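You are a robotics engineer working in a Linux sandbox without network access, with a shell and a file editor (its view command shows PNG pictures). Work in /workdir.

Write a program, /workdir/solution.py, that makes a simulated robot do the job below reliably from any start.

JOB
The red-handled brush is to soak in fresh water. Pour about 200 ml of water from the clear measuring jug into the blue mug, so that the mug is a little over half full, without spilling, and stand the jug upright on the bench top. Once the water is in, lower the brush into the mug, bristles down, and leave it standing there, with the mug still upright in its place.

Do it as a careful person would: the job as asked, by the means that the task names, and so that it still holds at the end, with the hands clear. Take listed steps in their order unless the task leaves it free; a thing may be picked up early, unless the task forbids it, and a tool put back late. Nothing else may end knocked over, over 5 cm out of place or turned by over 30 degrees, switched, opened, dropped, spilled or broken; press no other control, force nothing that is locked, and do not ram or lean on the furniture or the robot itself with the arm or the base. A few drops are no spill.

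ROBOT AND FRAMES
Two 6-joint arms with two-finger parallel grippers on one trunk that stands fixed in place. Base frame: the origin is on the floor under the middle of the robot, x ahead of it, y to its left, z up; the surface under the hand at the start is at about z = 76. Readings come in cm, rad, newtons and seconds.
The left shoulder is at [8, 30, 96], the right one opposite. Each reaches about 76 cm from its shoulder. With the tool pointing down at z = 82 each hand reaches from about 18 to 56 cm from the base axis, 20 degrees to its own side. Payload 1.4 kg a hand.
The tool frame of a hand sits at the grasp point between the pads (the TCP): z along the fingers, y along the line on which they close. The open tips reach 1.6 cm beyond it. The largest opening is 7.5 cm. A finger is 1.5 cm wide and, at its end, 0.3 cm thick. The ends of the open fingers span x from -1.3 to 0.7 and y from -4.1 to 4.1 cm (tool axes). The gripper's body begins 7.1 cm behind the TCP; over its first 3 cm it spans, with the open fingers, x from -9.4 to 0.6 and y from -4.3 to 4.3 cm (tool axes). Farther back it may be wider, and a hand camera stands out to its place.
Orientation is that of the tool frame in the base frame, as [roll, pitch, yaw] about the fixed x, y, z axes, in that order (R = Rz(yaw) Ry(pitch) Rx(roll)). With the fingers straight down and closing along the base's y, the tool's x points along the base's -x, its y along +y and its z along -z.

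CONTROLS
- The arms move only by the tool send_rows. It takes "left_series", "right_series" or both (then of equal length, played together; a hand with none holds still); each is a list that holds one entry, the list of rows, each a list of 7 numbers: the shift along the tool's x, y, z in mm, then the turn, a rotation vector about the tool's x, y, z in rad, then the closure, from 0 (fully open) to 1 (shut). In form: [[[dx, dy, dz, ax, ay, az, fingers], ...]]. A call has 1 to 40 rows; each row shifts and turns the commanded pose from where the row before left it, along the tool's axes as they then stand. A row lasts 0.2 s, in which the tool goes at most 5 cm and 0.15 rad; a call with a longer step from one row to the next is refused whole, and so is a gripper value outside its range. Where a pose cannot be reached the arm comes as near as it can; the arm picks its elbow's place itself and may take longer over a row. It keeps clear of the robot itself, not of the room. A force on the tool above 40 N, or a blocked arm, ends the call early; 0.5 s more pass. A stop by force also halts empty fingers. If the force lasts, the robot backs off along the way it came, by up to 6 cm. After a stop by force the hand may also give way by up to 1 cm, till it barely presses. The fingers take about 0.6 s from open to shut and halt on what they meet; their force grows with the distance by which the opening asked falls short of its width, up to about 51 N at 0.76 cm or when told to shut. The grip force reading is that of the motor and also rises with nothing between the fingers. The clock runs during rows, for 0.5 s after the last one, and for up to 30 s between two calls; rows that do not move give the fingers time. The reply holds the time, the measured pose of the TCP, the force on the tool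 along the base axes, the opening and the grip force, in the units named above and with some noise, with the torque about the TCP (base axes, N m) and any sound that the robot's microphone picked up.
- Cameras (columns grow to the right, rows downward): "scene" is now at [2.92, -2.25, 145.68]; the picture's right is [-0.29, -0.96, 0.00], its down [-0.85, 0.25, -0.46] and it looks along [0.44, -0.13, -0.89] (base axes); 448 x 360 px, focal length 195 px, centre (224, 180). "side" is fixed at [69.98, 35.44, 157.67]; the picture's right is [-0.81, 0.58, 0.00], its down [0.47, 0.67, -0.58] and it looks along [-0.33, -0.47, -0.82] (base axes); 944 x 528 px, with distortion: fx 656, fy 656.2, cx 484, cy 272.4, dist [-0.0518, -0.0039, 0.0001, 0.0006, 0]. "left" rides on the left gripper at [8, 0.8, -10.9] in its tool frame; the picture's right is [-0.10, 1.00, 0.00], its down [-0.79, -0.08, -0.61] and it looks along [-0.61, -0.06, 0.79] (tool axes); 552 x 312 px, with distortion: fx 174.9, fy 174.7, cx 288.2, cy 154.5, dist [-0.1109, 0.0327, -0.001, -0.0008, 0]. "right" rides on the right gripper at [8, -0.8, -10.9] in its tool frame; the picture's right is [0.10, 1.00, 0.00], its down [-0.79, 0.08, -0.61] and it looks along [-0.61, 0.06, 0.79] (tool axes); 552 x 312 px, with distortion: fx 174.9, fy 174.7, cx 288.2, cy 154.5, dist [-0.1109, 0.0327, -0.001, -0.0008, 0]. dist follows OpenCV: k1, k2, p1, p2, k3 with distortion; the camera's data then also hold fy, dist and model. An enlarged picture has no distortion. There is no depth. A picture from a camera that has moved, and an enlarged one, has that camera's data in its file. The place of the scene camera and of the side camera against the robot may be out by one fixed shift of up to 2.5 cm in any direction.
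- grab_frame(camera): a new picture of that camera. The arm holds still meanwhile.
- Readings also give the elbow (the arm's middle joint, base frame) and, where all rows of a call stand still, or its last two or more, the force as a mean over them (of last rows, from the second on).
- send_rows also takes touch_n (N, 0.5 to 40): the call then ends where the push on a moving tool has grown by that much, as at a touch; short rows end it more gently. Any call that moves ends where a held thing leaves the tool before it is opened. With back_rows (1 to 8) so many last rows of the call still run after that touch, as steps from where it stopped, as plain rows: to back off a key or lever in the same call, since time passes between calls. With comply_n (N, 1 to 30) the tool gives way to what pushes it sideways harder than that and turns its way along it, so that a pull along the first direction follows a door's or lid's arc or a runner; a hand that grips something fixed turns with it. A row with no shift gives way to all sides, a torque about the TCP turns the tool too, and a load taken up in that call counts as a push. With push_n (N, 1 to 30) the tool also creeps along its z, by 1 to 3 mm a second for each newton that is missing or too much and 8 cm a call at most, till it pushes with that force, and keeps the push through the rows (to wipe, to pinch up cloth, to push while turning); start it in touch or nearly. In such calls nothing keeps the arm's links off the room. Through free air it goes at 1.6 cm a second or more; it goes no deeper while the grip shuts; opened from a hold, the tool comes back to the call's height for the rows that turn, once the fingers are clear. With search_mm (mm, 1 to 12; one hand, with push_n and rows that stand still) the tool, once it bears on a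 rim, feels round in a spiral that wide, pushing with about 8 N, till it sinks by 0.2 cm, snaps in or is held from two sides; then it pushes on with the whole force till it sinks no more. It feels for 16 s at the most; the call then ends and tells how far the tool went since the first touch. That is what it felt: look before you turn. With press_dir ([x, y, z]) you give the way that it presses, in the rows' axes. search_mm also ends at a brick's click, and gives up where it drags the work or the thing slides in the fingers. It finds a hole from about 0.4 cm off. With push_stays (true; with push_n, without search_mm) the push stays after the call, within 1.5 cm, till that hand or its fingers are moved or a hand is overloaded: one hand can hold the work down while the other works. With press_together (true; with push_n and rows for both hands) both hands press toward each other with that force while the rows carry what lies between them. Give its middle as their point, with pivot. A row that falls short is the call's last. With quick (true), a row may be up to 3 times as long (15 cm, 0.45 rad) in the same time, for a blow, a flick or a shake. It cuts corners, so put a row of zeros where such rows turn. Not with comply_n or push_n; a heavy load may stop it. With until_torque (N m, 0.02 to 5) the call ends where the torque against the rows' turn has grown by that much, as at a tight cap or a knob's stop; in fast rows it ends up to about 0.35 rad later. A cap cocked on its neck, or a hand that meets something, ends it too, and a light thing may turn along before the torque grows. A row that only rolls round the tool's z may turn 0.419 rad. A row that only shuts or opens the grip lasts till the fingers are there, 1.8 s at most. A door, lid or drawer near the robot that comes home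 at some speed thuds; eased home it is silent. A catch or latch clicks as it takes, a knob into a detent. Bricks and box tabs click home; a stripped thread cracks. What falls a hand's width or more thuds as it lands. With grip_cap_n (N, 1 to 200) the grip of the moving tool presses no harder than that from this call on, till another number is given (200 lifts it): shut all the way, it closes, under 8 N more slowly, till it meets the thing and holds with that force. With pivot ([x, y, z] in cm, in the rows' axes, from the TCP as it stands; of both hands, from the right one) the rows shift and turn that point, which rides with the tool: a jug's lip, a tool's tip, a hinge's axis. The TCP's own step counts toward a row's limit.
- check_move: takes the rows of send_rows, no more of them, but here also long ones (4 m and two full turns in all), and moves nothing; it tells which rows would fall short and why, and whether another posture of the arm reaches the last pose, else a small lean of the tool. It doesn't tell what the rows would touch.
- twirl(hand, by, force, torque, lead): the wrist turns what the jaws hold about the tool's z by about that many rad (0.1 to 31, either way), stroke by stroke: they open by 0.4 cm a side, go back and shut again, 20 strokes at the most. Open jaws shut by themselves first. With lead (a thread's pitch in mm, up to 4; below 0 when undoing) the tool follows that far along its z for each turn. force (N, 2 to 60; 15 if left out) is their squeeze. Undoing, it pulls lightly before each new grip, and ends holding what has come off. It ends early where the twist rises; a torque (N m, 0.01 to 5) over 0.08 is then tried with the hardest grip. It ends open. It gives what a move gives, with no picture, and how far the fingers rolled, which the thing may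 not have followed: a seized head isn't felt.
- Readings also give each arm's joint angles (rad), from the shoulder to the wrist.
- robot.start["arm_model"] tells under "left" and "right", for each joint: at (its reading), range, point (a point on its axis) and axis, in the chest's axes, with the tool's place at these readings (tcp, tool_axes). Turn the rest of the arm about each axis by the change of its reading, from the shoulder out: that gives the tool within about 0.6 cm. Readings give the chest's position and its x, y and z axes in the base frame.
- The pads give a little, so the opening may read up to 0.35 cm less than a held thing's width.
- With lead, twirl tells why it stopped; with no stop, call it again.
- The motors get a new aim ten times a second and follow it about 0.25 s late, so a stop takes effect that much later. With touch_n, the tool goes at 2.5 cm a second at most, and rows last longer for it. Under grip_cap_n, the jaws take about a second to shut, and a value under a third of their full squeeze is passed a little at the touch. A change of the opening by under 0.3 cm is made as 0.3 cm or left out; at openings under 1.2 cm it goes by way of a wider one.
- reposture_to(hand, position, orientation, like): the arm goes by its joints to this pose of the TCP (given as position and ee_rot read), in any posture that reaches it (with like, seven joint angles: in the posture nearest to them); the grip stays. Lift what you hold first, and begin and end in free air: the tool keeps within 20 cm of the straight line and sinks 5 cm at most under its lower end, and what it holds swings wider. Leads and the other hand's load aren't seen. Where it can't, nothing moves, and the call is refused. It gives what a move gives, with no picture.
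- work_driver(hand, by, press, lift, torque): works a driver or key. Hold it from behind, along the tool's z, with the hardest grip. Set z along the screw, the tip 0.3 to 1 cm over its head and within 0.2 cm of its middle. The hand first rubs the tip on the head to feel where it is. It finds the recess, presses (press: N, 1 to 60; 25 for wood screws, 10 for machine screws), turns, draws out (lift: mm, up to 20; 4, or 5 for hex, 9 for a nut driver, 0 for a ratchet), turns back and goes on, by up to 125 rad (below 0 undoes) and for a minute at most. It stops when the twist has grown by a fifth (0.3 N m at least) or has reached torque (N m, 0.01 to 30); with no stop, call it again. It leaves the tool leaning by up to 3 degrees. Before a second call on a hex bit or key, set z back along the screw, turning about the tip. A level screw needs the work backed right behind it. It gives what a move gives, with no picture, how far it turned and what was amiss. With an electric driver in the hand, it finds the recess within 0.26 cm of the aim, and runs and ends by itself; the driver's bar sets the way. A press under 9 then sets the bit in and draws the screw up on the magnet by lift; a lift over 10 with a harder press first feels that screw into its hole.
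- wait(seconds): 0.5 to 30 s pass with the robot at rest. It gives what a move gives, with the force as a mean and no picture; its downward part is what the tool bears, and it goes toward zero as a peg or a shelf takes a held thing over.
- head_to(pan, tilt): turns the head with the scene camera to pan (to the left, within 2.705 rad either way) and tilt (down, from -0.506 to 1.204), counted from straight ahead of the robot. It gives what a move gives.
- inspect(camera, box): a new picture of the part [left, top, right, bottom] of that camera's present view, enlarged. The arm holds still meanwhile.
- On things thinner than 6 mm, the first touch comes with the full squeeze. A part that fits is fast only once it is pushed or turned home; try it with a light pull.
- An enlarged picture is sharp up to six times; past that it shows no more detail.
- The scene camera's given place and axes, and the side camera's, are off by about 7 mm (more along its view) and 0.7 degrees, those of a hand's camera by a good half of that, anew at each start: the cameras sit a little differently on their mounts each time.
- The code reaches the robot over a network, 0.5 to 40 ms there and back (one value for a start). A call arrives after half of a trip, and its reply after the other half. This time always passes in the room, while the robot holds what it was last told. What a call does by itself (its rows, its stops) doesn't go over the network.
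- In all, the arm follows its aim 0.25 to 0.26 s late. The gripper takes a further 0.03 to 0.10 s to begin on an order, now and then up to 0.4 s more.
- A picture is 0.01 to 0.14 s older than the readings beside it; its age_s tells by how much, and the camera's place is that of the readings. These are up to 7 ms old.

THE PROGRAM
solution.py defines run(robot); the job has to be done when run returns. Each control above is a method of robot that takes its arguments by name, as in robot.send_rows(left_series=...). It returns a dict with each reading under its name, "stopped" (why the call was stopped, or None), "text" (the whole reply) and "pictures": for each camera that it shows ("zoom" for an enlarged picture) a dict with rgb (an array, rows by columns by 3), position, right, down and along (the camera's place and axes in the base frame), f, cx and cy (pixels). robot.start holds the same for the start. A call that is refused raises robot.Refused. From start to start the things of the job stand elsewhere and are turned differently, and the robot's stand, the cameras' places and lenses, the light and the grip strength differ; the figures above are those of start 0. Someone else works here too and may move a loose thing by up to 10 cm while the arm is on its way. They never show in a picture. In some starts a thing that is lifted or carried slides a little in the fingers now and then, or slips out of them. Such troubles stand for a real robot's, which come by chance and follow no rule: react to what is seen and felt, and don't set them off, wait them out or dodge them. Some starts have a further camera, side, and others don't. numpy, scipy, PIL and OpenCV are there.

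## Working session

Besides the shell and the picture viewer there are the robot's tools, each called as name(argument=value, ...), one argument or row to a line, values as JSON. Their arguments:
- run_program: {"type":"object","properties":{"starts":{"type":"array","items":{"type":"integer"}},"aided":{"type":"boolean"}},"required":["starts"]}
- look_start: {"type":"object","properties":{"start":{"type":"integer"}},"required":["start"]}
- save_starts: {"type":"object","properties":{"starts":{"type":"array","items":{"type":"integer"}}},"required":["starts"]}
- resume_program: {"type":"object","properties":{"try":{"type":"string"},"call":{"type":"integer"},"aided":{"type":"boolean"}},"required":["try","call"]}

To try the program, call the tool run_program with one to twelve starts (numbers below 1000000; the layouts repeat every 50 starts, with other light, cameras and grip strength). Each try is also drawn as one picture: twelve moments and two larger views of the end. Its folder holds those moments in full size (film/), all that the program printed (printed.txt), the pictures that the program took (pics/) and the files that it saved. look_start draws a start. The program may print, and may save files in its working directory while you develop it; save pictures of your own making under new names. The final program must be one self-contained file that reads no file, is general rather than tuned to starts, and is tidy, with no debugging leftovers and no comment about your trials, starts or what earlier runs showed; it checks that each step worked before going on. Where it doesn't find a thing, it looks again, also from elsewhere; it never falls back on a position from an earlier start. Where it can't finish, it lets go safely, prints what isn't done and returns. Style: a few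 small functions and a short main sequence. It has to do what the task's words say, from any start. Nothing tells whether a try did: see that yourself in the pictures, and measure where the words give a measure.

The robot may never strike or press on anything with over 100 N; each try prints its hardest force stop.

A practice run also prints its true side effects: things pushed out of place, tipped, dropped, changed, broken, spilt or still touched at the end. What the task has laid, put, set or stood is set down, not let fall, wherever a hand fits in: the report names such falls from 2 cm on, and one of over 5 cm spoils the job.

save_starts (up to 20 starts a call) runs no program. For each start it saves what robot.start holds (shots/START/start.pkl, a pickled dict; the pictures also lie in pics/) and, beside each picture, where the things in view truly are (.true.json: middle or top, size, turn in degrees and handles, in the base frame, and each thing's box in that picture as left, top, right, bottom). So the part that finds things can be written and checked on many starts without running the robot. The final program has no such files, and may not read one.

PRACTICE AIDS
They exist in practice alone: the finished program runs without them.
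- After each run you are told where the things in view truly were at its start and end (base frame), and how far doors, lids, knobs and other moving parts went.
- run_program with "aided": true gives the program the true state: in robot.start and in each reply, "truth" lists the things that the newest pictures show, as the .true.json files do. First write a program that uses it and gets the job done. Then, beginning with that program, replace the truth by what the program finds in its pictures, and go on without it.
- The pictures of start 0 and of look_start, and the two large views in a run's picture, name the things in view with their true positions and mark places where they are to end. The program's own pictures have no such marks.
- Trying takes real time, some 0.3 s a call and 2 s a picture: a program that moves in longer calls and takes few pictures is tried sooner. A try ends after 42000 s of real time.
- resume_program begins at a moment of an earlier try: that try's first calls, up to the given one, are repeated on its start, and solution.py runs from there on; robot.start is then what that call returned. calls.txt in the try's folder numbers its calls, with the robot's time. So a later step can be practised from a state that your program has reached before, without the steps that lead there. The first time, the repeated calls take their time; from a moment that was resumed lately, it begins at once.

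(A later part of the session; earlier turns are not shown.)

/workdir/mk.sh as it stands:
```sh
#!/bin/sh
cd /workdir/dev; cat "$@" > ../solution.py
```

View /workdir/pics/m1.png

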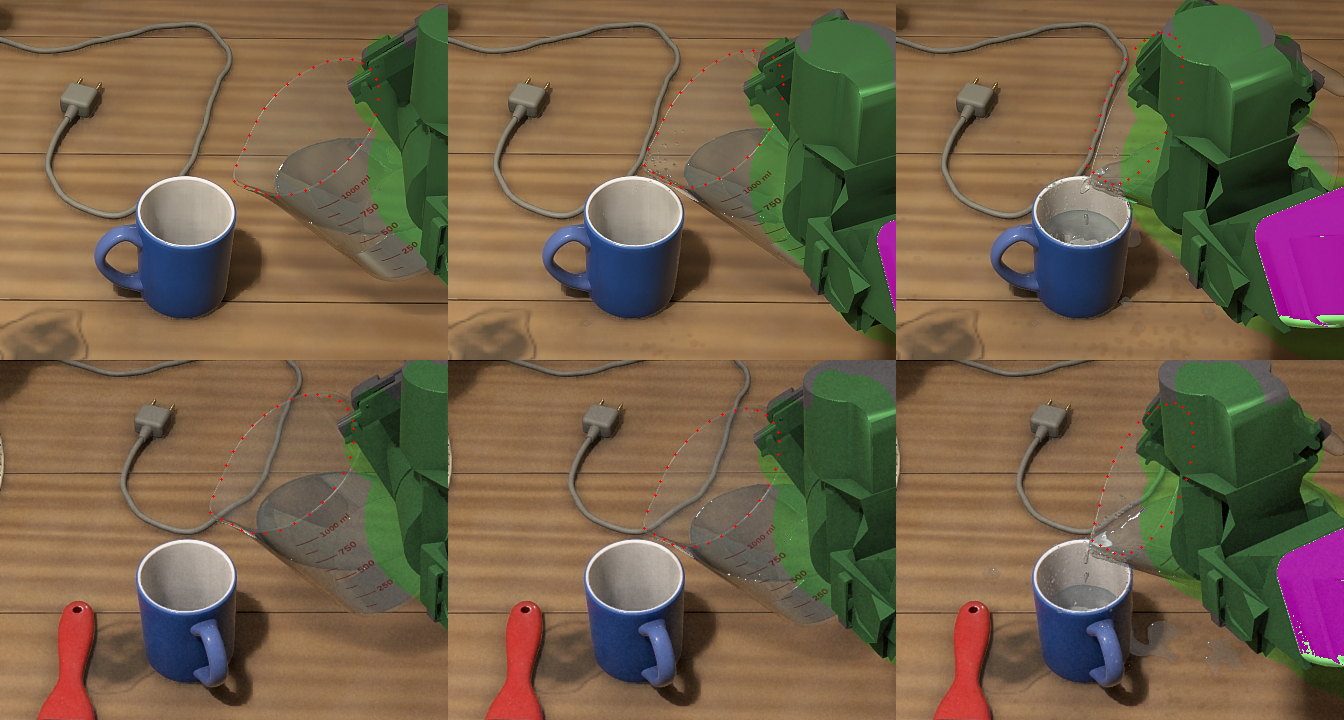

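```bash
cd /workdir; ls; wc -l dev/*.py; cat mkd.sh; cat dev/a_geom.py dev/b_arm.py
```

```text
dev
fitshape.py
mk.sh
mkd.sh
mont.py
pics
runs
shots
solution.py
start0
summ.py
t1.py
tp1.py
tp2.py
tv1.py
tv2.py
tv3.py
tv4.py
tv5.py
tv6.py
tv7.py
tv8.py
tv9.py
v1.py
   93 dev/a_geom.py
  159 dev/b_arm.py
   78 dev/c_see.py
  157 dev/d_things.py
   20 dev/e1.py
   42 dev/e2.py
   16 dev/e3.py
   54 dev/e4.py
   27 dev/e5.py
   32 dev/e6.py
   20 dev/e7.py
   15 dev/e8.py
  151 dev/e_handle.py
  108 dev/f_pour.py
   79 dev/g_brush.py
   19 dev/h_main.py
   83 dev/lib0.py
   26 dev/lib1.py
   26 dev/plan0.py
   18 dev/x1.py
   72 dev/z_debug.py
 1295 total
#!/bin/sh
/workdir/mk.sh a_geom.py b_arm.py c_see.py d_things.py e_handle.py f_pour.py g_brush.py h_main.py "$@"
"""Pour 200 ml of water from the jug into the mug, then stand the brush in the mug.

Lengths are in cm and angles in rad; poses are 4 x 4 matrices in the base frame.
Frames of the things: the jug's and the mug's lie in the middle of the base with x toward
the handle; the brush's lies in its middle with x toward the bristles and z across its flat.
"""
from collections import namedtuple
from itertools import accumulate

import cv2
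import numpy as np
from numpy import cos, radians as rad, sin
from numpy.linalg import inv, norm
from scipy.optimize import least_squares
from scipy.spatial.transform import Rotation

X, Y, Z = np.eye(3)
BENCH = 76.0
WALL = -49.0
WANTED_ML = 200
MUG_HEIGHT, MUG_BORE, MUG_FLOOR = 9.5, 3.5, 0.6
JUG_HEIGHT, JUG_SECTION = 14.5, 82.0
JUG_LIP = np.array([-7.0, 0, JUG_HEIGHT])
BRUSH_END = 11.0


class Trouble(Exception):
    """A step did not work."""


# ---------------------------------------------------------------- geometry

def xyz(x, y, z):
    return np.stack(np.broadcast_arrays(x, y, z), -1).astype(float)


def pose(position=(0, 0, 0), turn=(0, 0, 0)):
    """Pose from a position and a rotation vector; either may be a stack."""
    position, turn = np.broadcast_arrays(np.asarray(position, float), np.asarray(turn, float))
    result = np.zeros(turn.shape[:-1] + (4, 4))
    result[..., :3, :3] = Rotation.from_rotvec(turn.reshape(-1, 3).copy()).as_matrix().reshape(turn.shape + (3,))
    result[..., :3, 3], result[..., 3, 3] = position, 1
    return result


def about(axis, angle):
    return pose(turn=np.multiply.outer(angle, axis))


def tool(position, heading, pitch, roll=0.0):
    """Tool pose; at pitch 0 the fingers point down, at pi/2 level toward the heading."""
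    return pose(position) @ about(Z, heading) @ about(Y, np.pi - pitch) @ about(Z, roll)


def place(frame):
    return frame[..., :3, 3]


def carry(frame, points):
    """Points given in a frame (or in each of a stack of frames), in the base frame."""
    points = np.asarray(points, float)
    origin = place(frame) if points.ndim == 1 else place(frame)[..., None, :]
    return points @ frame[..., :3, :3].swapaxes(-1, -2) + origin


def bearing(vector):
    return np.arctan2(vector[..., 1], vector[..., 0])


def wrap(angle):
    return (angle + np.pi) % (2 * np.pi) - np.pi


def turn_between(a, b):
    return Rotation.from_matrix(b[:3, :3] @ a[:3, :3].T).as_rotvec()


def blend(a, b, shares):
    """Poses on the straight way from a to b."""
    result = about(turn_between(a, b), shares) @ a
    result[:, :3, 3] = place(a) + np.outer(shares, place(b) - place(a))
    return result


def ring(radius, height, count=48, span=np.pi, middle=0.0):
    angles = middle + np.linspace(-span, span, count)
    return xyz(radius * cos(angles), radius * sin(angles), height)


def grid(*axes):
    return [values.ravel() for values in np.meshgrid(*axes, indexing="ij")]


# ---------------------------------------------------------------- the arms

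UPPER_ARM, FOREARM, WRIST_LINK, ELBOW_KINK = 26.4, 25.23, 7.38, 0.24
WRIST = np.array([-4.35, 0, -16.66])
JOINT_LOW = np.array([-2.0, -1.52, 0.42, -1.52, -1.52, -2.04])
JOINT_HIGH = np.array([2.0, 2.04, 3.04, 1.52, 1.52, 2.04])
STIFFNESS = np.array([80, 80, 80, 10, 10, 10.0])
FRICTION = np.array([0.003, 0.009, 0.007, 0.007, 0.005, 0.004])
LOAD_FRICTION = np.array([0, 0.15, 0.16, 0, 0, 0])
WIDEST = 7.5


def hand_balls(opening):
    """Balls (x, y, z, radius) that about fill the hand, in the tool's frame."""
    half = opening / 2
    side = np.array([[0, half + 0.2, 1, 0.5], [-0.5, half + 0.5, -3, 0.9], [-4, half + 0.5, -3, 0.9],
                     [0, half + 1.2, -7.5, 1.3], [-4.5, half + 1.2, -7.5, 1.3], [-8.5, half + 1.2, -7.5, 1.3],
                     [-2, 2, -9, 2.8], [-6.7, 2, -9, 2.8]])
    return np.vstack([side, side * [1, -1, 1, 1], [[8, 0, -10.9, 1.8], [-4.4, 0, -13, 4], [*WRIST, 5]]])


def eased(rows):
    share = np.linspace(0, 1, int(np.ceil(1.5 * max(rows, 1))) + 1)[1:]
    return share * share * (3 - 2 * share)


def rows_needed(poses, step, turn):
    return sum(max(norm(place(b) - place(a)) / step, norm(turn_between(a, b)) / turn) for a, b in zip(poses, poses[1:]))


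class Arm:
    """One arm. Its joints are soft, so the command leads the goal by what the load and friction take."""

    def __init__(self, robot, name):
        self.robot, self.name, self.side = robot, name, 1 if name == "left" else -1
        self.base = np.array([6.0, 30 * self.side, 96])
        self.read(robot.start)
        self.goal = self.sent = self.pose
        self.closure, self.grip = 0.0, None
        self.kilos, self.load_point, self.bias = 0.0, np.zeros(3), np.zeros(6)

    def read(self, reply):
        self.pose = pose(reply[self.name + "_position"], Rotation.from_euler("xyz", reply[self.name + "_ee_rot"]).as_rotvec())
        self.width = reply[self.name + "_gripper_width"]

    def joints(self, poses):
        wrist = carry(poses, WRIST) - self.base
        swing = bearing(wrist)
        ahead = (about(Z, -swing) @ poses)[..., :3, 2]
        pitch = wrap(np.arctan2(ahead[..., 0], ahead[..., 2]) - 2) + 2
        yaw = np.arcsin(np.clip(ahead[..., 1], -1, 1))
        roll = bearing((about(X, yaw) @ about(Y, -pitch) @ about(Z, -swing) @ poses)[..., :3, 0])
        out, up = norm(wrist[..., :2], axis=-1) - 2 - WRIST_LINK * sin(pitch), wrist[..., 2] - WRIST_LINK * cos(pitch)
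        bend = np.arccos(np.clip((out ** 2 + up ** 2 - UPPER_ARM ** 2 - FOREARM ** 2) / (2 * UPPER_ARM * FOREARM), -1, 1))
        shoulder = np.arctan2(out, up) - np.arctan2(FOREARM * sin(bend), UPPER_ARM + FOREARM * cos(bend))
        return np.stack([swing, shoulder, bend + ELBOW_KINK, pitch - shoulder - bend - ELBOW_KINK, yaw, roll], -1)

    def links(self, joints):
        """Frames of the shoulder, the elbow, the forearm's end, the wrist and the tool."""
        swing, shoulder, elbow, pitch, yaw, roll = np.moveaxis(joints, -1, 0)
        return list(accumulate([
            pose(self.base) @ about(Z, swing) @ pose(2 * X), about(Y, shoulder) @ pose(UPPER_ARM * Z),
            about(Y, elbow - ELBOW_KINK) @ pose(FOREARM * Z), about(Y, pitch + ELBOW_KINK) @ pose(WRIST_LINK * Z),
            about(X, -yaw) @ about(Z, roll) @ pose(-WRIST)], np.matmul))

    def tool_at(self, joints):
        return self.links(joints)[-1]

    def balls(self):
        """Balls (x, y, z, radius) that about fill the arm as it stands."""
        corners = [place(link) for link in self.links(self.joints(self.pose))[:-1]]
        limbs = np.vstack([np.linspace(a, b, 7) for a, b in zip(corners, corners[1:])])
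        hand = hand_balls(self.width)
        return np.vstack([np.c_[limbs, np.full(len(limbs), 4.6)], np.c_[carry(self.pose, hand[:, :3]), hand[:, 3]]])

    def slack(self, poses):
        """How far the nearest joint is from its end."""
        joints = self.joints(poses)
        return np.minimum(joints - JOINT_LOW, JOINT_HIGH - joints).min(-1)

    def send(self, commands):
        rows = []
        for command in commands:
            count = int(rows_needed([self.sent, command], 4.5, 0.14)) + 1
            for target in blend(self.sent, command, np.arange(1, count + 1) / count):
                step, self.sent = inv(self.sent) @ target, target
                rows.append(np.r_[10 * place(step), turn_between(np.eye(4), step), self.closure].tolist())
        for first in range(0, len(rows), 40):
            reply = self.robot.send_rows(**{self.name + "_series": [rows[first:first + 40]]})
            self.read(reply)
            if reply["stopped"] or "out of reach" in reply["text"]:
                joints = self.joints(self.pose)
                self.goal, self.sent = self.pose, self.tool_at(joints + 0.8 * self.sag(joints, self.kilos * (self.width > 0.1)))
                raise Trouble(f"the {self.name} arm stopped short: {reply['stopped'] or 'out of reach'}")

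    def sag(self, joints, kilos):
        """By how much the joints give way under the load."""
        heights = carry(self.tool_at(joints[..., None, :] + 1e-4 * np.eye(7, 6)), self.load_point)[..., 2]
        return 0.0981 * np.asarray(kilos)[..., None] * (heights[..., :6] - heights[..., 6:]) / 1e-4 / STIFFNESS

    def follow(self, goals, kilos=None):
        """Go through these poses, one a row, while the load changes to so many kilos.

        At the end the command eases back and friction helps to hold the load, as an arm that
        rests 8 cm short of its command counts as blocked.
        """
        weights = np.linspace(self.kilos, self.kilos if kilos is None else kilos, len(goals) + 1)[1:]
        joints = self.joints(np.asarray(goals))
        sag = self.sag(joints, weights)
        friction = FRICTION + LOAD_FRICTION * abs(sag)
        start = self.joints(self.goal if len(goals) > 1 else self.pose)
        ways = list(accumulate(np.diff(joints, axis=0, prepend=[start]), lambda way, step: np.clip(way + step / 0.003, -1, 1), initial=0))[1:]
        driven = joints + sag + self.bias + friction * ways
        resting = joints[-1] + sag[-1] + self.bias
        lead = norm(place(self.tool_at(resting)) - place(goals[-1]))
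        resting -= np.clip((lead - 6.0) / 2, 0, 1.1) * friction[-1] * np.clip(sag[-1] / 0.03, -1, 1)
        self.goal, self.kilos = goals[-1], weights[-1]
        self.send(self.tool_at(np.clip([*driven, driven[-1], resting], JOINT_LOW, JOINT_HIGH)))

    def move(self, goal, step=1.5, turn=0.06):
        self.follow(blend(self.goal, goal, eased(rows_needed([self.goal, goal], step, turn))))

    def shift(self, by, step=1.5):
        self.move(pose(by) @ self.goal, step)

    def swing(self, goal):
        """Go by the joints, for long ways through free air."""
        start, end = self.joints(self.goal), self.joints(goal)
        rows = rows_needed(self.tool_at(np.linspace(start, end, 12)), 3.0, 0.12)
        self.follow(self.tool_at(start + np.outer(eased(rows), end - start)))

    def trim(self):
        """Take out what the tool still lacks of its goal."""
        self.bias += np.clip(self.joints(self.goal) - self.joints(self.pose), -0.06, 0.06)
        self.follow([self.goal])

    def open_to(self, width):
        self.closure = 1 - width / WIDEST
        self.send([self.sent])

    def rise(self, height):
        if place(self.goal)[2] < height:
            self.swing(pose((height - place(self.goal)[2]) * Z) @ self.goal)

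    def park(self):
        self.rise(97)
        self.bias[:] = 0
        self.swing(tool([30, 36 * self.side, 108], 0, 0.6))

    def release(self):
        """Open, back out the way that the grip came in, and park."""
        self.kilos = 0.0
        if self.grip is not None:
            grip, self.grip = self.grip, None
            self.open_to(grip.opening)
            self.move(self.goal @ inv(grip.hold) @ pose(grip.back) @ grip.hold)
        self.park()
```

```bash
cd /workdir; cat dev/c_see.py dev/d_things.py
```

```text
# ---------------------------------------------------------------- pictures

def ramp(values, low, high):
    return np.clip((values - low) / (high - low), 0, 1).astype(np.float32)


class View:
    """An enlarged picture with its camera, and maps of the colours that matter."""

    def __init__(self, picture, offset, target, balls=()):
        self.picture, self.eye = picture, np.asarray(picture["position"]) + offset
        self.scale = picture["f"] / norm(target - self.eye)
        self.rgb = rgb = cv2.GaussianBlur(picture["rgb"].astype(np.float32), (0, 0), 1.0) + 4
        warm = np.log(rgb[..., 0] / rgb[..., 2])
        wood = np.percentile(warm, 65)
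        light = rgb.max(2) / np.median(rgb.max(2)[abs(warm - wood) < 0.1])
        self.grey = grey = 1 - warm / wood
        lines = self.ridges(grey, 0.6)
        self.maps = {
            "blue": ramp(grey, 1.3, 1.6),
            "red": ramp(np.log(rgb[..., 0] / rgb[..., 1]), 0.65, 0.95) * ramp(light, 0.45, 0.65),
            "dark": ramp(grey, 0.2, 0.4) * ramp(light, 0.62, 0.45),
            "wet": ramp(grey, 0.15, 0.35) * ramp(grey, 1.1, 0.9) * ramp(light, 0.4, 0.55),
            "green": ramp(np.log(rgb[..., 1] / rgb.max(2, where=[True, False, True], initial=0)), 0.05, 0.2),
            "rim": ramp(lines, 0.02, 0.14) * ramp(cv2.dilate(lines, self.disc(0.5)), 0.5, 0.3),
            "wall": ramp(grey - lines, 0.03, 0.18),
            "strip": ramp(self.ridges(grey, 3.0), 0.04, 0.2),
            "glaze": ramp(self.ridges(np.log(rgb.min(2)), 0.7), 0.05, 0.4),
        }
        self.clear = np.ones_like(grey)
        for ball in balls:
            depth = (ball[:3] - self.eye) @ picture["along"]
            if depth > 2 * ball[3]:
                cv2.circle(self.clear, np.int32(self.project(ball[:3])), int(picture["f"] * ball[3] / depth), 0, -1)

    def disc(self, width):
        return cv2.getStructuringElement(cv2.MORPH_ELLIPSE, (2 * max(2, round(width * self.scale / 2)) + 1,) * 2)

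    def ridges(self, image, width):
        return cv2.morphologyEx(image, cv2.MORPH_TOPHAT, self.disc(width))

    def project(self, points):
        camera, rays = self.picture, points - self.eye
        depth = rays @ camera["along"] / camera["f"]
        return camera["cx"] + rays @ camera["right"] / depth, camera["cy"] + rays @ camera["down"] / depth

    def sample(self, image, points):
        u, v = (np.float32(c).reshape(-1, c.shape[-1]) for c in self.project(points))
        return cv2.remap(image, u, v, cv2.INTER_LINEAR).reshape(points.shape[:-1])

    def shown(self, model, frame):
        """The model's points that no arm hides, each with its weight, and the share of the model that they are."""
        parts = [(colour, points[self.sample(self.clear, carry(frame, points)) > 0.5], weight / len(points))
                 for colour, points, weight in model]
        share = sum(len(points) * max(weight, 0) for _, points, weight in parts)
        return [(colour, points, weight / max(share, 0.1)) for colour, points, weight in parts if len(points)], share

    def score(self, parts, poses, blur):
        """How well the points fall on their colours, for each pose."""
        return sum((weight * self.sample(cv2.GaussianBlur(self.maps[colour], (0, 0), blur * self.scale),
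                                         carry(poses, points)).sum(-1) for colour, points, weight in parts), np.zeros(len(poses)))

    def fit(self, model, guess, shifts, turns, caution=0.0):
        """The best pose within these shifts (base axes) and turns (own axes) of the guess, and its score."""
        parts, _ = self.shown(model, guess)
        random, limit = np.random.default_rng(0), np.r_[shifts, turns] + 1e-6
        changes = random.uniform(-1, 1, (12000, 6)) * limit
        for blur in np.geomspace(np.clip(max(shifts) / 8, 0.3, 0.8), 0.05, 16):
            poses = pose(changes[:, :3]) @ guess @ pose(turn=changes[:, 3:])
            scores = self.score(parts, poses, blur)
            best = np.argsort(caution * ((changes / limit) ** 2).sum(1) - scores)[:40]
            parents = changes[random.choice(best, (3, 500))]
            jitter = random.normal(size=(500, 6)) * np.minimum(blur * np.repeat([0.6, 0.1], 3), limit / 4)
            children = parents[0] + jitter + random.uniform(0, 0.8, (500, 1)) * (parents[1] - parents[2])
            changes = np.vstack([changes[best], np.clip(children, -limit, limit)])
        return poses[best[0]], scores[best[0]]


# ---------------------------------------------------------------- the things

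def jug_rim():
    spout = np.exp(-(np.linspace(-np.pi, np.pi, 90) / 0.26) ** 2)
    return ring(5.82 + 1.15 * spout, JUG_HEIGHT, 90, middle=np.pi)


def jug_handle():
    x, z = [6.5, 7.4, 8.3, 9.1, 9.5, 9.5, 9.5, 9.4, 9.3], [13.4, 13.5, 13.3, 12.7, 11.5, 10, 8, 6, 4]
    return np.vstack([xyz(x, y, z) for y in (-0.55, 0, 0.55)])


def brush_handle(margin):
    x = np.linspace(-10, 1, 12)
    half = np.interp(x, [-10, -7.5, -5, -3, -1, 1], [1.15, 1.5, 1.25, 1.05, 1.5, 2.2]) + margin
    return np.vstack([xyz(x, half, 0), xyz(x, -half, 0), xyz(-BRUSH_END - margin, np.linspace(-0.4, 0.4, 4), 0)])


def bristles(margin):
    x, half = np.linspace(6.5, 10.5, 6), 2.7 + margin
    return np.vstack([xyz(x, half, 0), xyz(x, -half, 0), xyz(BRUSH_END + 0.3 + margin, np.linspace(-2, 2, 6), 0)])


# rough, fine: lists of (colour, points, weight); top: height of the fine points; size: of a close look;
# posts: upright cylinders (x, y, top, radius) that enclose the thing
Thing = namedtuple("Thing", "name rough fine least_score rest top size posts")
BRUSH_LOOKS = [("red", brush_handle(-0.35), 0.6), ("red", brush_handle(0.45), -0.6),
               ("dark", bristles(-0.35), 0.4), ("dark", bristles(0.5), -0.4)]
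BRUSH = Thing("brush", BRUSH_LOOKS, BRUSH_LOOKS, 0.4, BENCH + 0.85, 0.0, 30,
              np.array([[-9.5, 0, 1, 1.6], [-5, 0, 1, 1.6], [0, 0, 1, 2.3], [4.5, 0, 1, 2.8], [9, 0, 1, 3.0]]))
JUG = Thing("jug", [("wet", np.vstack([ring(2, 3, 8), ring(4, 3, 16)]), 1.0), ("wet", ring(10, 3, 24), -1.0)],
            [("rim", jug_rim(), 1.0), ("strip", jug_handle(), 0.2)], 0.35, BENCH, JUG_HEIGHT, 30,
            np.array([[0, 0, JUG_HEIGHT, 6], [-5.5, 0, JUG_HEIGHT, 1.5], [8.5, 0, JUG_HEIGHT, 1.7]]))
MUG = Thing("mug", [("blue", ring(3.5, 3, 7, 1.0, np.pi), 1.0), ("blue", ring(3.5, 7.5, 7, 1.0, np.pi), 1.0),
                    ("blue", ring(2, MUG_HEIGHT, 8), -1.0), ("blue", ring(6, 0, 7, 1.0, np.pi), -0.5)],
            [("glaze", ring(3.68, MUG_HEIGHT), 1.0)], 0.35, BENCH, MUG_HEIGHT, 22,
            np.array([[0, 0, MUG_HEIGHT, 3.9], [5.8, 0, MUG_HEIGHT - 0.8, 2.0]]))


def posts(thing, frame):
    """The thing's enclosing cylinders where it stands."""
    return np.column_stack([carry(frame, thing.posts[:, :3]), thing.posts[:, 3]])


def clearance(points, radii, obstacles):
    """Least gap between balls and upright cylinders."""
    apart = points[..., None, :] - obstacles[:, :3]
    gaps = np.maximum(norm(apart[..., :2], axis=-1) - obstacles[:, 3], apart[..., 2]).min(-1)
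    return (gaps - radii).min(-1)


# ---------------------------------------------------------------- finding them

FINGERTIP = np.array([0, 0, 1.35])
WORK_MIDDLE = np.array([54.0, -4, 80])


class Eyes:
    """The head camera."""

    def __init__(self, robot):
        self.robot, self.offset = robot, np.zeros(3)
        self.aim(0.0)

    def aim(self, pan):
        self.pan = pan
        self.robot.head_to(pan=pan, tilt=0.9)
        self.wide = self.robot.grab_frame(camera="scene")["pictures"]["scene"]

    def look(self, target, size):
        """A picture about so many cm high, round the target."""
        height, width = self.wide["rgb"].shape[:2]
        ray = target - self.wide["position"] - self.offset
        scale = self.wide["f"] / (ray @ self.wide["along"])
        middle = [self.wide["cx"] + scale * ray @ self.wide["right"], self.wide["cy"] + scale * ray @ self.wide["down"]]
        half = scale * size / 2 * np.array([width / height, 1])
        middle = np.clip(middle, half, [width, height] - half)
        box = [round(float(edge)) for edge in np.r_[middle - half, middle + half]]
        return View(self.robot.inspect(camera="scene", box=box)["pictures"]["zoom"], self.offset, target)

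    def calibrate(self, arms):
        """Find where the camera really is, from where it sees both hands' fingertips."""
        before = self.look(WORK_MIDDLE, 70)
        for arm in arms:
            arm.closure = 1.0
            arm.swing(tool([46, 14 * arm.side, 102], -arm.side * rad(65), rad(70)))
            arm.trim()
        view = self.look(WORK_MIDDLE, 70)
        tips = np.array([carry(arm.pose, FINGERTIP) for arm in arms])
        seen = np.array([fingertip_pixel(view, before, arm.pose) for arm in arms])
        for arm in arms:
            arm.park()
        self.offset = least_squares(lambda offset: np.r_[
            (np.transpose(view.project(tips - offset)) - seen).ravel() / view.scale / 0.3, offset / 2.5], np.zeros(3)).x

    def check(self, thing, frame, shift=2.5, turn=0.25):
        """Look closely at where the thing should stand; its exact pose, or None if it is not there."""
        self.close = view = self.look(carry(frame, 0.6 * thing.top * Z), thing.size)
        frame, _ = view.fit(thing.fine, frame, [shift, shift, 0], [0, 0, turn * (thing is not MUG)])
        frame, score = view.fit(thing.fine, frame, [1.5, 1, 1.5 * (thing is not BRUSH)], [0, 0, 0.2 * (thing is not MUG)])
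        ray = carry(frame, thing.top * Z) - view.eye
        frame = pose(ray * (thing.rest - place(frame)[2]) / ray[2]) @ frame
        if score < thing.least_score:
            return None
        return turned_mug(view, frame) if thing is MUG else frame

    def find(self, thing):
        """Search the bench for the thing, if need be with the head turned elsewhere."""
        for pan in (self.pan, -0.45, 0.45, 0.0):
            if pan != self.pan:
                self.aim(pan)
            middle = pose([WORK_MIDDLE[0], WORK_MIDDLE[1] + 40 * pan, thing.rest])
            self.bench = view = self.look(place(middle), 70)
            rough, _ = view.fit(thing.rough, middle, [28, 38, 0], [0, 0, np.pi * (thing is BRUSH)])
            frame = self.check(thing, rough, 3.5, np.pi if thing is JUG else 0.25)
            if frame is not None:
                return frame
        raise Trouble(f"the {thing.name} is not to be seen standing on the bench")


def fingertip_pixel(view, before, hand):
    """The farthest point of the dark shape that a shut hand has brought into the picture."""
    hidden = (view.rgb[..., 0] < 0.72 * before.rgb[..., 0]).astype(np.uint8)
    labels = cv2.connectedComponents(cv2.morphologyEx(hidden, cv2.MORPH_OPEN, np.ones((3, 3))))[1]
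    tip, grasp, root = np.transpose(view.project(carry(hand, [FINGERTIP, [0, 0, 0], [-2, 0, -5]])))
    pixels, labels = np.argwhere(labels)[:, ::-1], labels[labels > 0]
    hand_label = np.bincount(labels[norm(pixels - root, axis=1) < 5 * view.scale], minlength=1).argmax()
    pixels = pixels[(labels == hand_label) & (norm(pixels - tip, axis=1) < 7 * view.scale)]
    if len(pixels) < 50:
        raise Trouble("a hand is not to be seen")
    ahead = (tip - grasp) / norm(tip - grasp)
    reach = pixels @ ahead
    end = pixels[reach > reach.max() - 2.5].mean(0)
    return end + ahead * (reach.max() - end @ ahead)


def turned_mug(view, frame):
    """The mug's pose with x toward its handle; a handle that adds nothing to the outline faces the camera."""
    body = np.transpose(view.project(carry(frame, np.vstack([ring(4.2, 0), ring(4.2, MUG_HEIGHT)]))))
    beside = cv2.fillConvexPoly(view.maps["blue"].copy(), cv2.convexHull(np.int32(body)), 0)
    turns = np.linspace(-np.pi, np.pi, 72, endpoint=False)
    frames = pose(place(frame)) @ about(Z, turns)
    handle = carry(frames, xyz([5, 6.3, 7.1, 7.1, 6.3], 0, [8.1, 7.6, 6.2, 4.6, 3.1]))
    shown = view.sample(cv2.GaussianBlur(beside, (0, 0), 0.3 * view.scale), handle).mean(-1)
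    return frames[np.argmax(shown + 0.05 * cos(turns - bearing(view.eye - place(frame))))]


def jug_level(view, jug):
    """Height of the water in the standing jug, from the far edge of its surface."""
    levels = np.arange(2, 13, 0.05)
    away = bearing(place(jug) - view.eye)
    arcs = [np.array([ring(4.8 + 0.065 * level + out, level, 25, 1.0, away) for level in levels]) + place(jug)
            for out in (-0.25, 0.25)]
    inside, outside = (view.sample(view.grey, arc) for arc in arcs)
    return levels[np.argmax(np.median(inside - outside, axis=1))]
```

```bash
cd /workdir; cat dev/e_handle.py dev/f_pour.py
```

```text
# ---------------------------------------------------------------- taking hold and setting down

# hold: the tool in the thing's frame; back: the shift in that frame from which the hand comes in;
# widths: what the opening may read once the thing is held; cost: how much less the grip is liked
Grip = namedtuple("Grip", "hold back opening widths cost")
ENOUGH, PLENTY = 0.08, 0.3
LIFT, TRAVEL = 2.5, 99.0


def handle_grip(hand, slope):
    """On the bar of the jug's handle from the side, one finger through the loop; hand -1 is the right one."""
    hold = tool([9.5, 0, 10.3 - 6 * slope], -hand * np.pi / 2, np.pi / 2 - slope) @ pose(0.3 * Z)
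    return Grip(hold, -5.5 * hold[:3, 2], 4.0, (0.7, 1.6), 0.5 * (rad(15) - slope))


def rim_grip(angle, way, pitch):
    """A pinch on the jug's wall from above."""
    wall = about(Z, angle) @ pose([5.72, 0, JUG_HEIGHT - 1.9]) @ about(Y, 0.07)
    hold = wall @ tool([0, way * (pitch - rad(30)) / rad(15), 0], way * np.pi / 2, pitch)
    return Grip(hold, 7 * Z, 6.0, (0.12, 1.4), 0.5 * abs(pitch - rad(25)))


def brush_grip(along, heading, pitch):
    """Across the brush from above; at heading pi the hand's camera is toward the bristles."""
    opening, widths = (5.6, (1.4, 3.6)) if along < 0 else (WIDEST, (4.2, 5.8))
    return Grip(tool([along, 0, 0.95], heading, pitch), 7 * Z, opening, widths, 0.3 * abs(pitch + 0.1) + 0.02 * abs(along + 6))


POUR_GRIPS = [handle_grip(-1, rad(slope)) for slope in (15, 5)]
JUG_GRIPS = POUR_GRIPS + [handle_grip(1, rad(15))] + [
    rim_grip(*case) for case in zip(*grid(rad(np.r_[-135:-44:15, 45:136:15]), [-1, 1], rad([12, 25, 38, 50])))]
DIP_GRIPS = [brush_grip(*case) for case in zip(*grid([-7.5, -6, -3.5], [np.pi], rad([-30, -20, -10, 0])))]
BRUSH_GRIPS = [brush_grip(*case) for case in zip(*grid([-6, -3.5, 3.4], [0, np.pi], rad([-20, 0, 15, 30, 42])))]


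def ease(arm, hands, opening, obstacles):
    """How freely the arm takes these tool poses: the joints' slack, or the hand's clearance in dm if less."""
    balls = hand_balls(opening)
    points = carry(hands, balls[:, :3])
    room = np.minimum(clearance(points, balls[:, 3], obstacles), (points[..., 1] - balls[:, 3]).min(-1) - WALL)
    return np.minimum(arm.slack(hands), room / 10)


def way_in(frame, grip):
    """Tool poses on the way to a grip: above, near and holding."""
    near = frame @ pose(grip.back) @ grip.hold
    return pose(np.multiply.outer(np.maximum(TRAVEL - 12 * near[..., 2, 2] ** 2 - near[..., 2, 3], 0), Z)) @ near, near, frame @ grip.hold


def grip_ease(arm, frame, grip, obstacles):
    return np.min([ease(arm, hand, grip.opening, obstacles) for hand in way_in(frame, grip)], axis=0)


def slide(frame, shift, turn, shares):
    """Poses of a lifted thing that is shifted and turned about the upright."""
    return pose(place(frame) + LIFT * Z + np.multiply.outer(shares, shift), np.multiply.outer(shares * turn, Z)) @ pose(-place(frame)) @ frame


def slide_ease(arm, thing, frames, grip, obstacles):
    """How freely the thing goes through these poses; it may start out close to something."""
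    gaps = clearance(carry(frames, thing.posts[:, :3] * [1, 1, 0]), thing.posts[:, 3], obstacles)
    room = PLENTY if gaps.min() > min(2.0, gaps[0] - 0.2) else -1
    return min(room, ease(arm, frames @ grip.hold, 3.0, obstacles).min())


def take(arm, eyes, thing, frame, grip, kilos):
    """Grip the thing and lift it a little; returns where it stood."""
    above, near, _ = way_in(frame, grip)
    arm.closure = 1 - grip.opening / WIDEST
    arm.swing(above)
    arm.move(near)
    arm.trim()
    frame = eyes.check(thing, frame)
    if frame is None:
        raise Trouble(f"the {thing.name} is no longer where it was")
    arm.grip = grip
    _, near, hold = way_in(frame, grip)
    arm.move(near)
    arm.move(frame @ pose(0.2 * grip.back) @ grip.hold, step=1.0)
    arm.trim()
    arm.move(hold, step=0.6)
    arm.open_to(0)
    check_hold(arm, thing, grip)
    arm.load_point = carry(inv(grip.hold), 0.3 * thing.top * Z)
    arm.follow(blend(hold, pose(LIFT * Z) @ hold, eased(5)), kilos)
    arm.trim()
    check_hold(arm, thing, grip)
    return frame


def check_hold(arm, thing, grip):
    if not grip.widths[0] < arm.width < grip.widths[1]:
        raise Trouble(f"the {thing.name} is not in the fingers")


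def set_down(arm, frame, grip):
    """Let the bench take the weight, then let go."""
    arm.move(pose(LIFT * Z) @ frame @ grip.hold)
    arm.trim()
    arm.move(frame @ grip.hold, step=0.5)
    arm.bias *= 0.5
    arm.follow([arm.goal] * 6, kilos=0.0)
    arm.release()


def free_spots(view, thing, frames):
    """Whether the bench is bare under the thing at each of these poses."""
    clutter = np.max([view.maps[colour] for colour in ("blue", "green") + ("red", "dark") * (thing is JUG)], axis=0)
    clutter = cv2.morphologyEx(clutter, cv2.MORPH_OPEN, np.ones((3, 3)))
    outline = np.vstack([ring(share * radius + 1, 0, 16) + [x, y, 0] for x, y, _, radius in thing.posts for share in (0.4, 1)])
    return view.sample(clutter, carry(frames, outline)).max(-1) < 0.5


def plan_shift(arms, thing, frame, grips, obstacles, view, merit):
    """The arm, grip, shift and turn that bring the thing to the bare spot of the highest merit."""
    x, y, turns = grid(np.arange(44, 61, 4), np.arange(-30, 23, 4), rad(np.arange(-240, 241, 12)))
    shifts = xyz(x, y, thing.rest) - place(frame)
    targets = pose(place(frame) + shifts, np.outer(turns, Z)) @ pose(-place(frame)) @ frame
    worth = merit(targets) - 0.01 * norm(shifts, axis=1) - 0.03 * abs(turns)
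    apart = clearance(carry(targets, thing.posts[:, :3] * [1, 1, 0]), thing.posts[:, 3], obstacles) > 3
    chosen = np.flatnonzero(free_spots(view, thing, targets) & apart)
    chosen = chosen[np.argsort(-worth[chosen])][:900]
    options = []
    for arm in arms:
        for grip in grips:
            at_start = grip_ease(arm, frame, grip, obstacles)
            if at_start > 0.3 * ENOUGH:
                at_end = np.minimum(arm.slack(targets[chosen] @ grip.hold), PLENTY)
                value = worth[chosen] + 3 * min(at_start, PLENTY) + 2 * at_end - grip.cost
                options += [(value[i], arm, grip, chosen[i]) for i in np.flatnonzero(at_end > ENOUGH)]
    for _, arm, grip, i in sorted(options, key=lambda option: -option[0])[:3000]:
        way = slide(frame, shifts[i], turns[i], np.linspace(0, 1, 13))
        if slide_ease(arm, thing, way, grip, obstacles) > 0 and grip_ease(arm, targets[i], grip, obstacles) > ENOUGH:
            return arm, grip, shifts[i], turns[i]
    raise Trouble(f"the {thing.name} is out of reach")


def carry_level(arm, frame, grip, shift, turn):
    """Carry a lifted thing low over the bench; returns the pose in which it would stand there."""
    way = slide(frame, shift, turn, eased(max(norm(shift) / 1.3, abs(turn) / 0.09)))
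    arm.follow(way @ grip.hold)
    return pose(-LIFT * Z) @ way[-1]


def shift_thing(arms, eyes, thing, frame, grips, obstacles, merit, kilos):
    """Move the thing to where it is easier to take."""
    arm, grip, shift, turn = plan_shift(arms, thing, frame, grips, obstacles, eyes.bench, merit)
    found = take(arm, eyes, thing, frame, grip, kilos)
    set_down(arm, carry_level(arm, found, grip, shift + place(frame) - place(found), turn), grip)


# ---------------------------------------------------------------- pouring

def tilt_for(level):
    """Tilt at which water that stands so high in the upright jug reaches the lip."""
    return np.arctan2(JUG_HEIGHT - level, -JUG_LIP[0])


def pouring(mug, heading, tilts, onset):
    """Poses of the jug, tilted toward the heading; its lip comes over the mug before the water starts."""
    behind = np.interp(tilts, [0, onset - 0.15], [11, 0.7])
    lean = tilts + 0.07
    parts = [(3.9, 0)] + [(7.5, -1.2)] * int(cos(bearing(mug[:3, 0]) - heading) < -0.5)
    over_mug = np.max([top + (0.9 + (out - behind) * cos(lean)) / sin(lean) for out, top in parts], axis=0)
    over_bench = LIFT + JUG_HEIGHT * cos(tilts) - MUG_HEIGHT
    lip = xyz(-behind, 0, MUG_HEIGHT + np.maximum(np.maximum(over_mug, over_bench), 3.2) + 0.5)
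    return pose(place(mug)) @ about(Z, heading) @ pose(lip) @ about(Z, np.pi) @ about(Y, -tilts) @ pose(-JUG_LIP)


def plan_pour(arm, mug, level):
    """The grip for pouring and the way the spout points, if possible so that the hand leaves the mug in view."""
    tilts = np.linspace(0, tilt_for(level - WANTED_ML / JUG_SECTION) + 0.12, 12)
    options = []
    for grip in POUR_GRIPS:
        for angle in rad(np.arange(80, 131, 5)):
            heading = bearing(place(mug)) + angle
            hands = pouring(mug, heading, tilts, tilt_for(level)) @ grip.hold
            free = min(ease(arm, hands, 2.0, posts(MUG, mug)).min(), PLENTY)
            options.append((free > 0, free - 0.6 * abs(angle - rad(95)) - grip.cost, grip, heading))
    possible, _, grip, heading = max(options, key=lambda option: option[:2])
    if not possible:
        raise Trouble("the mug is out of reach")
    return grip, heading


def way_to_mug(jug, mug, heading):
    """Shift and turn from where the jug stands to where it waits beside the mug."""
    waiting = pouring(mug, heading, 0.0, 1.0)
    return (place(waiting) - place(jug)) * [1, 1, 0], wrap(bearing(waiting[:3, 0]) - bearing(jug[:3, 0]))


def pour_merit(arm, grip, mug, heading):
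    """How well the jug stands for being taken by its handle and carried to the mug."""
    waiting = pouring(mug, heading, 0.0, 1.0)

    def merit(jugs):
        free = grip_ease(arm, jugs, grip, posts(MUG, mug))
        return (3 * np.clip(free, -0.1, PLENTY) + 2.0 * (free > 2 * ENOUGH) - 0.02 * norm(place(jugs) - place(waiting), axis=-1)
                - 0.6 * abs(wrap(bearing(jugs[..., :3, 0]) - bearing(waiting[:3, 0]))))
    return merit


def ready_to_pour(arm, grip, jug, mug, heading):
    obstacles = posts(MUG, mug)
    way = slide(jug, *way_to_mug(jug, mug, heading), np.linspace(0, 1, 13))
    return grip_ease(arm, jug, grip, obstacles) > ENOUGH and slide_ease(arm, JUG, way, grip, obstacles) > 0


def jug_kilos(level):
    return 0.1 + level * JUG_SECTION / 1000


def jug_in_hand(arm, view):
    """The tool's pose in the jug's frame, from where the picture shows the jug's rim."""
    grasp = pose(place(arm.grip.hold))
    model = [("rim", jug_rim()[12:-12] - place(grasp), 1.0)]
    seen, score = view.fit(model, arm.pose @ inv(arm.grip.hold) @ grasp, [2, 2, 2], [0.2, 0.3, 0.25], caution=0.08)
    return inv(seen @ inv(grasp)) @ arm.pose, score


def pour(arm, eyes, mug, heading, level):
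    onset, hold = tilt_for(level), arm.grip.hold
    tilt, shares = onset - 0.24, eased(16)
    target = carry(mug, [-3 * cos(heading - bearing(mug[:3, 0])), -3 * sin(heading - bearing(mug[:3, 0])), 13])
    arm.follow(pose(np.outer(2 * shares, Z)) @ pouring(mug, heading, shares * tilt, onset) @ hold)
    for _ in range(2):
        arm.trim()
        hold, score = jug_in_hand(arm, eyes.look(target, 28))
        note("align", arm, hold, score)
        arm.move(pouring(mug, heading, tilt, onset) @ hold)
    kilos = arm.kilos
    for step in rad(np.r_[8, 4, [2] * 7]):
        arm.follow(pouring(mug, heading, tilt + step * eased(3), onset) @ hold, kilos - 0.017 * max(0, np.degrees(tilt + step - onset)))
        tilt += step
        arm.read(arm.robot.wait(seconds=1.5))
        view = eyes.look(target, 28)
        note("pour %.1f" % np.degrees(tilt), arm, hold, jug_in_hand(arm, view)[1])
        eyes.look(carry(mug, 7 * Z), 22)
    arm.follow(pouring(mug, heading, tilt * (1 - eased(18)), onset) @ hold)


def fill_mug(arms, eyes):
    arm = arms[0]
    for _ in range(5):
        mug, jug = eyes.find(MUG), eyes.find(JUG)
        level = jug_level(eyes.close, jug)
        grip, heading = plan_pour(arm, mug, level)
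        if ready_to_pour(arm, grip, jug, mug, heading):
            break
        shift_thing([arm], eyes, JUG, jug, JUG_GRIPS, posts(MUG, mug), pour_merit(arm, grip, mug, heading), jug_kilos(level))
    else:
        raise Trouble("the jug would not come to stand handy")
    jug = take(arm, eyes, JUG, jug, grip, jug_kilos(level))
    shift, turn = way_to_mug(jug, mug, heading)
    waiting = carry_level(arm, jug, grip, shift, turn)
    pour(arm, eyes, mug, heading, level)
    set_down(arm, carry_level(arm, waiting, grip, -shift, -turn), grip)
```

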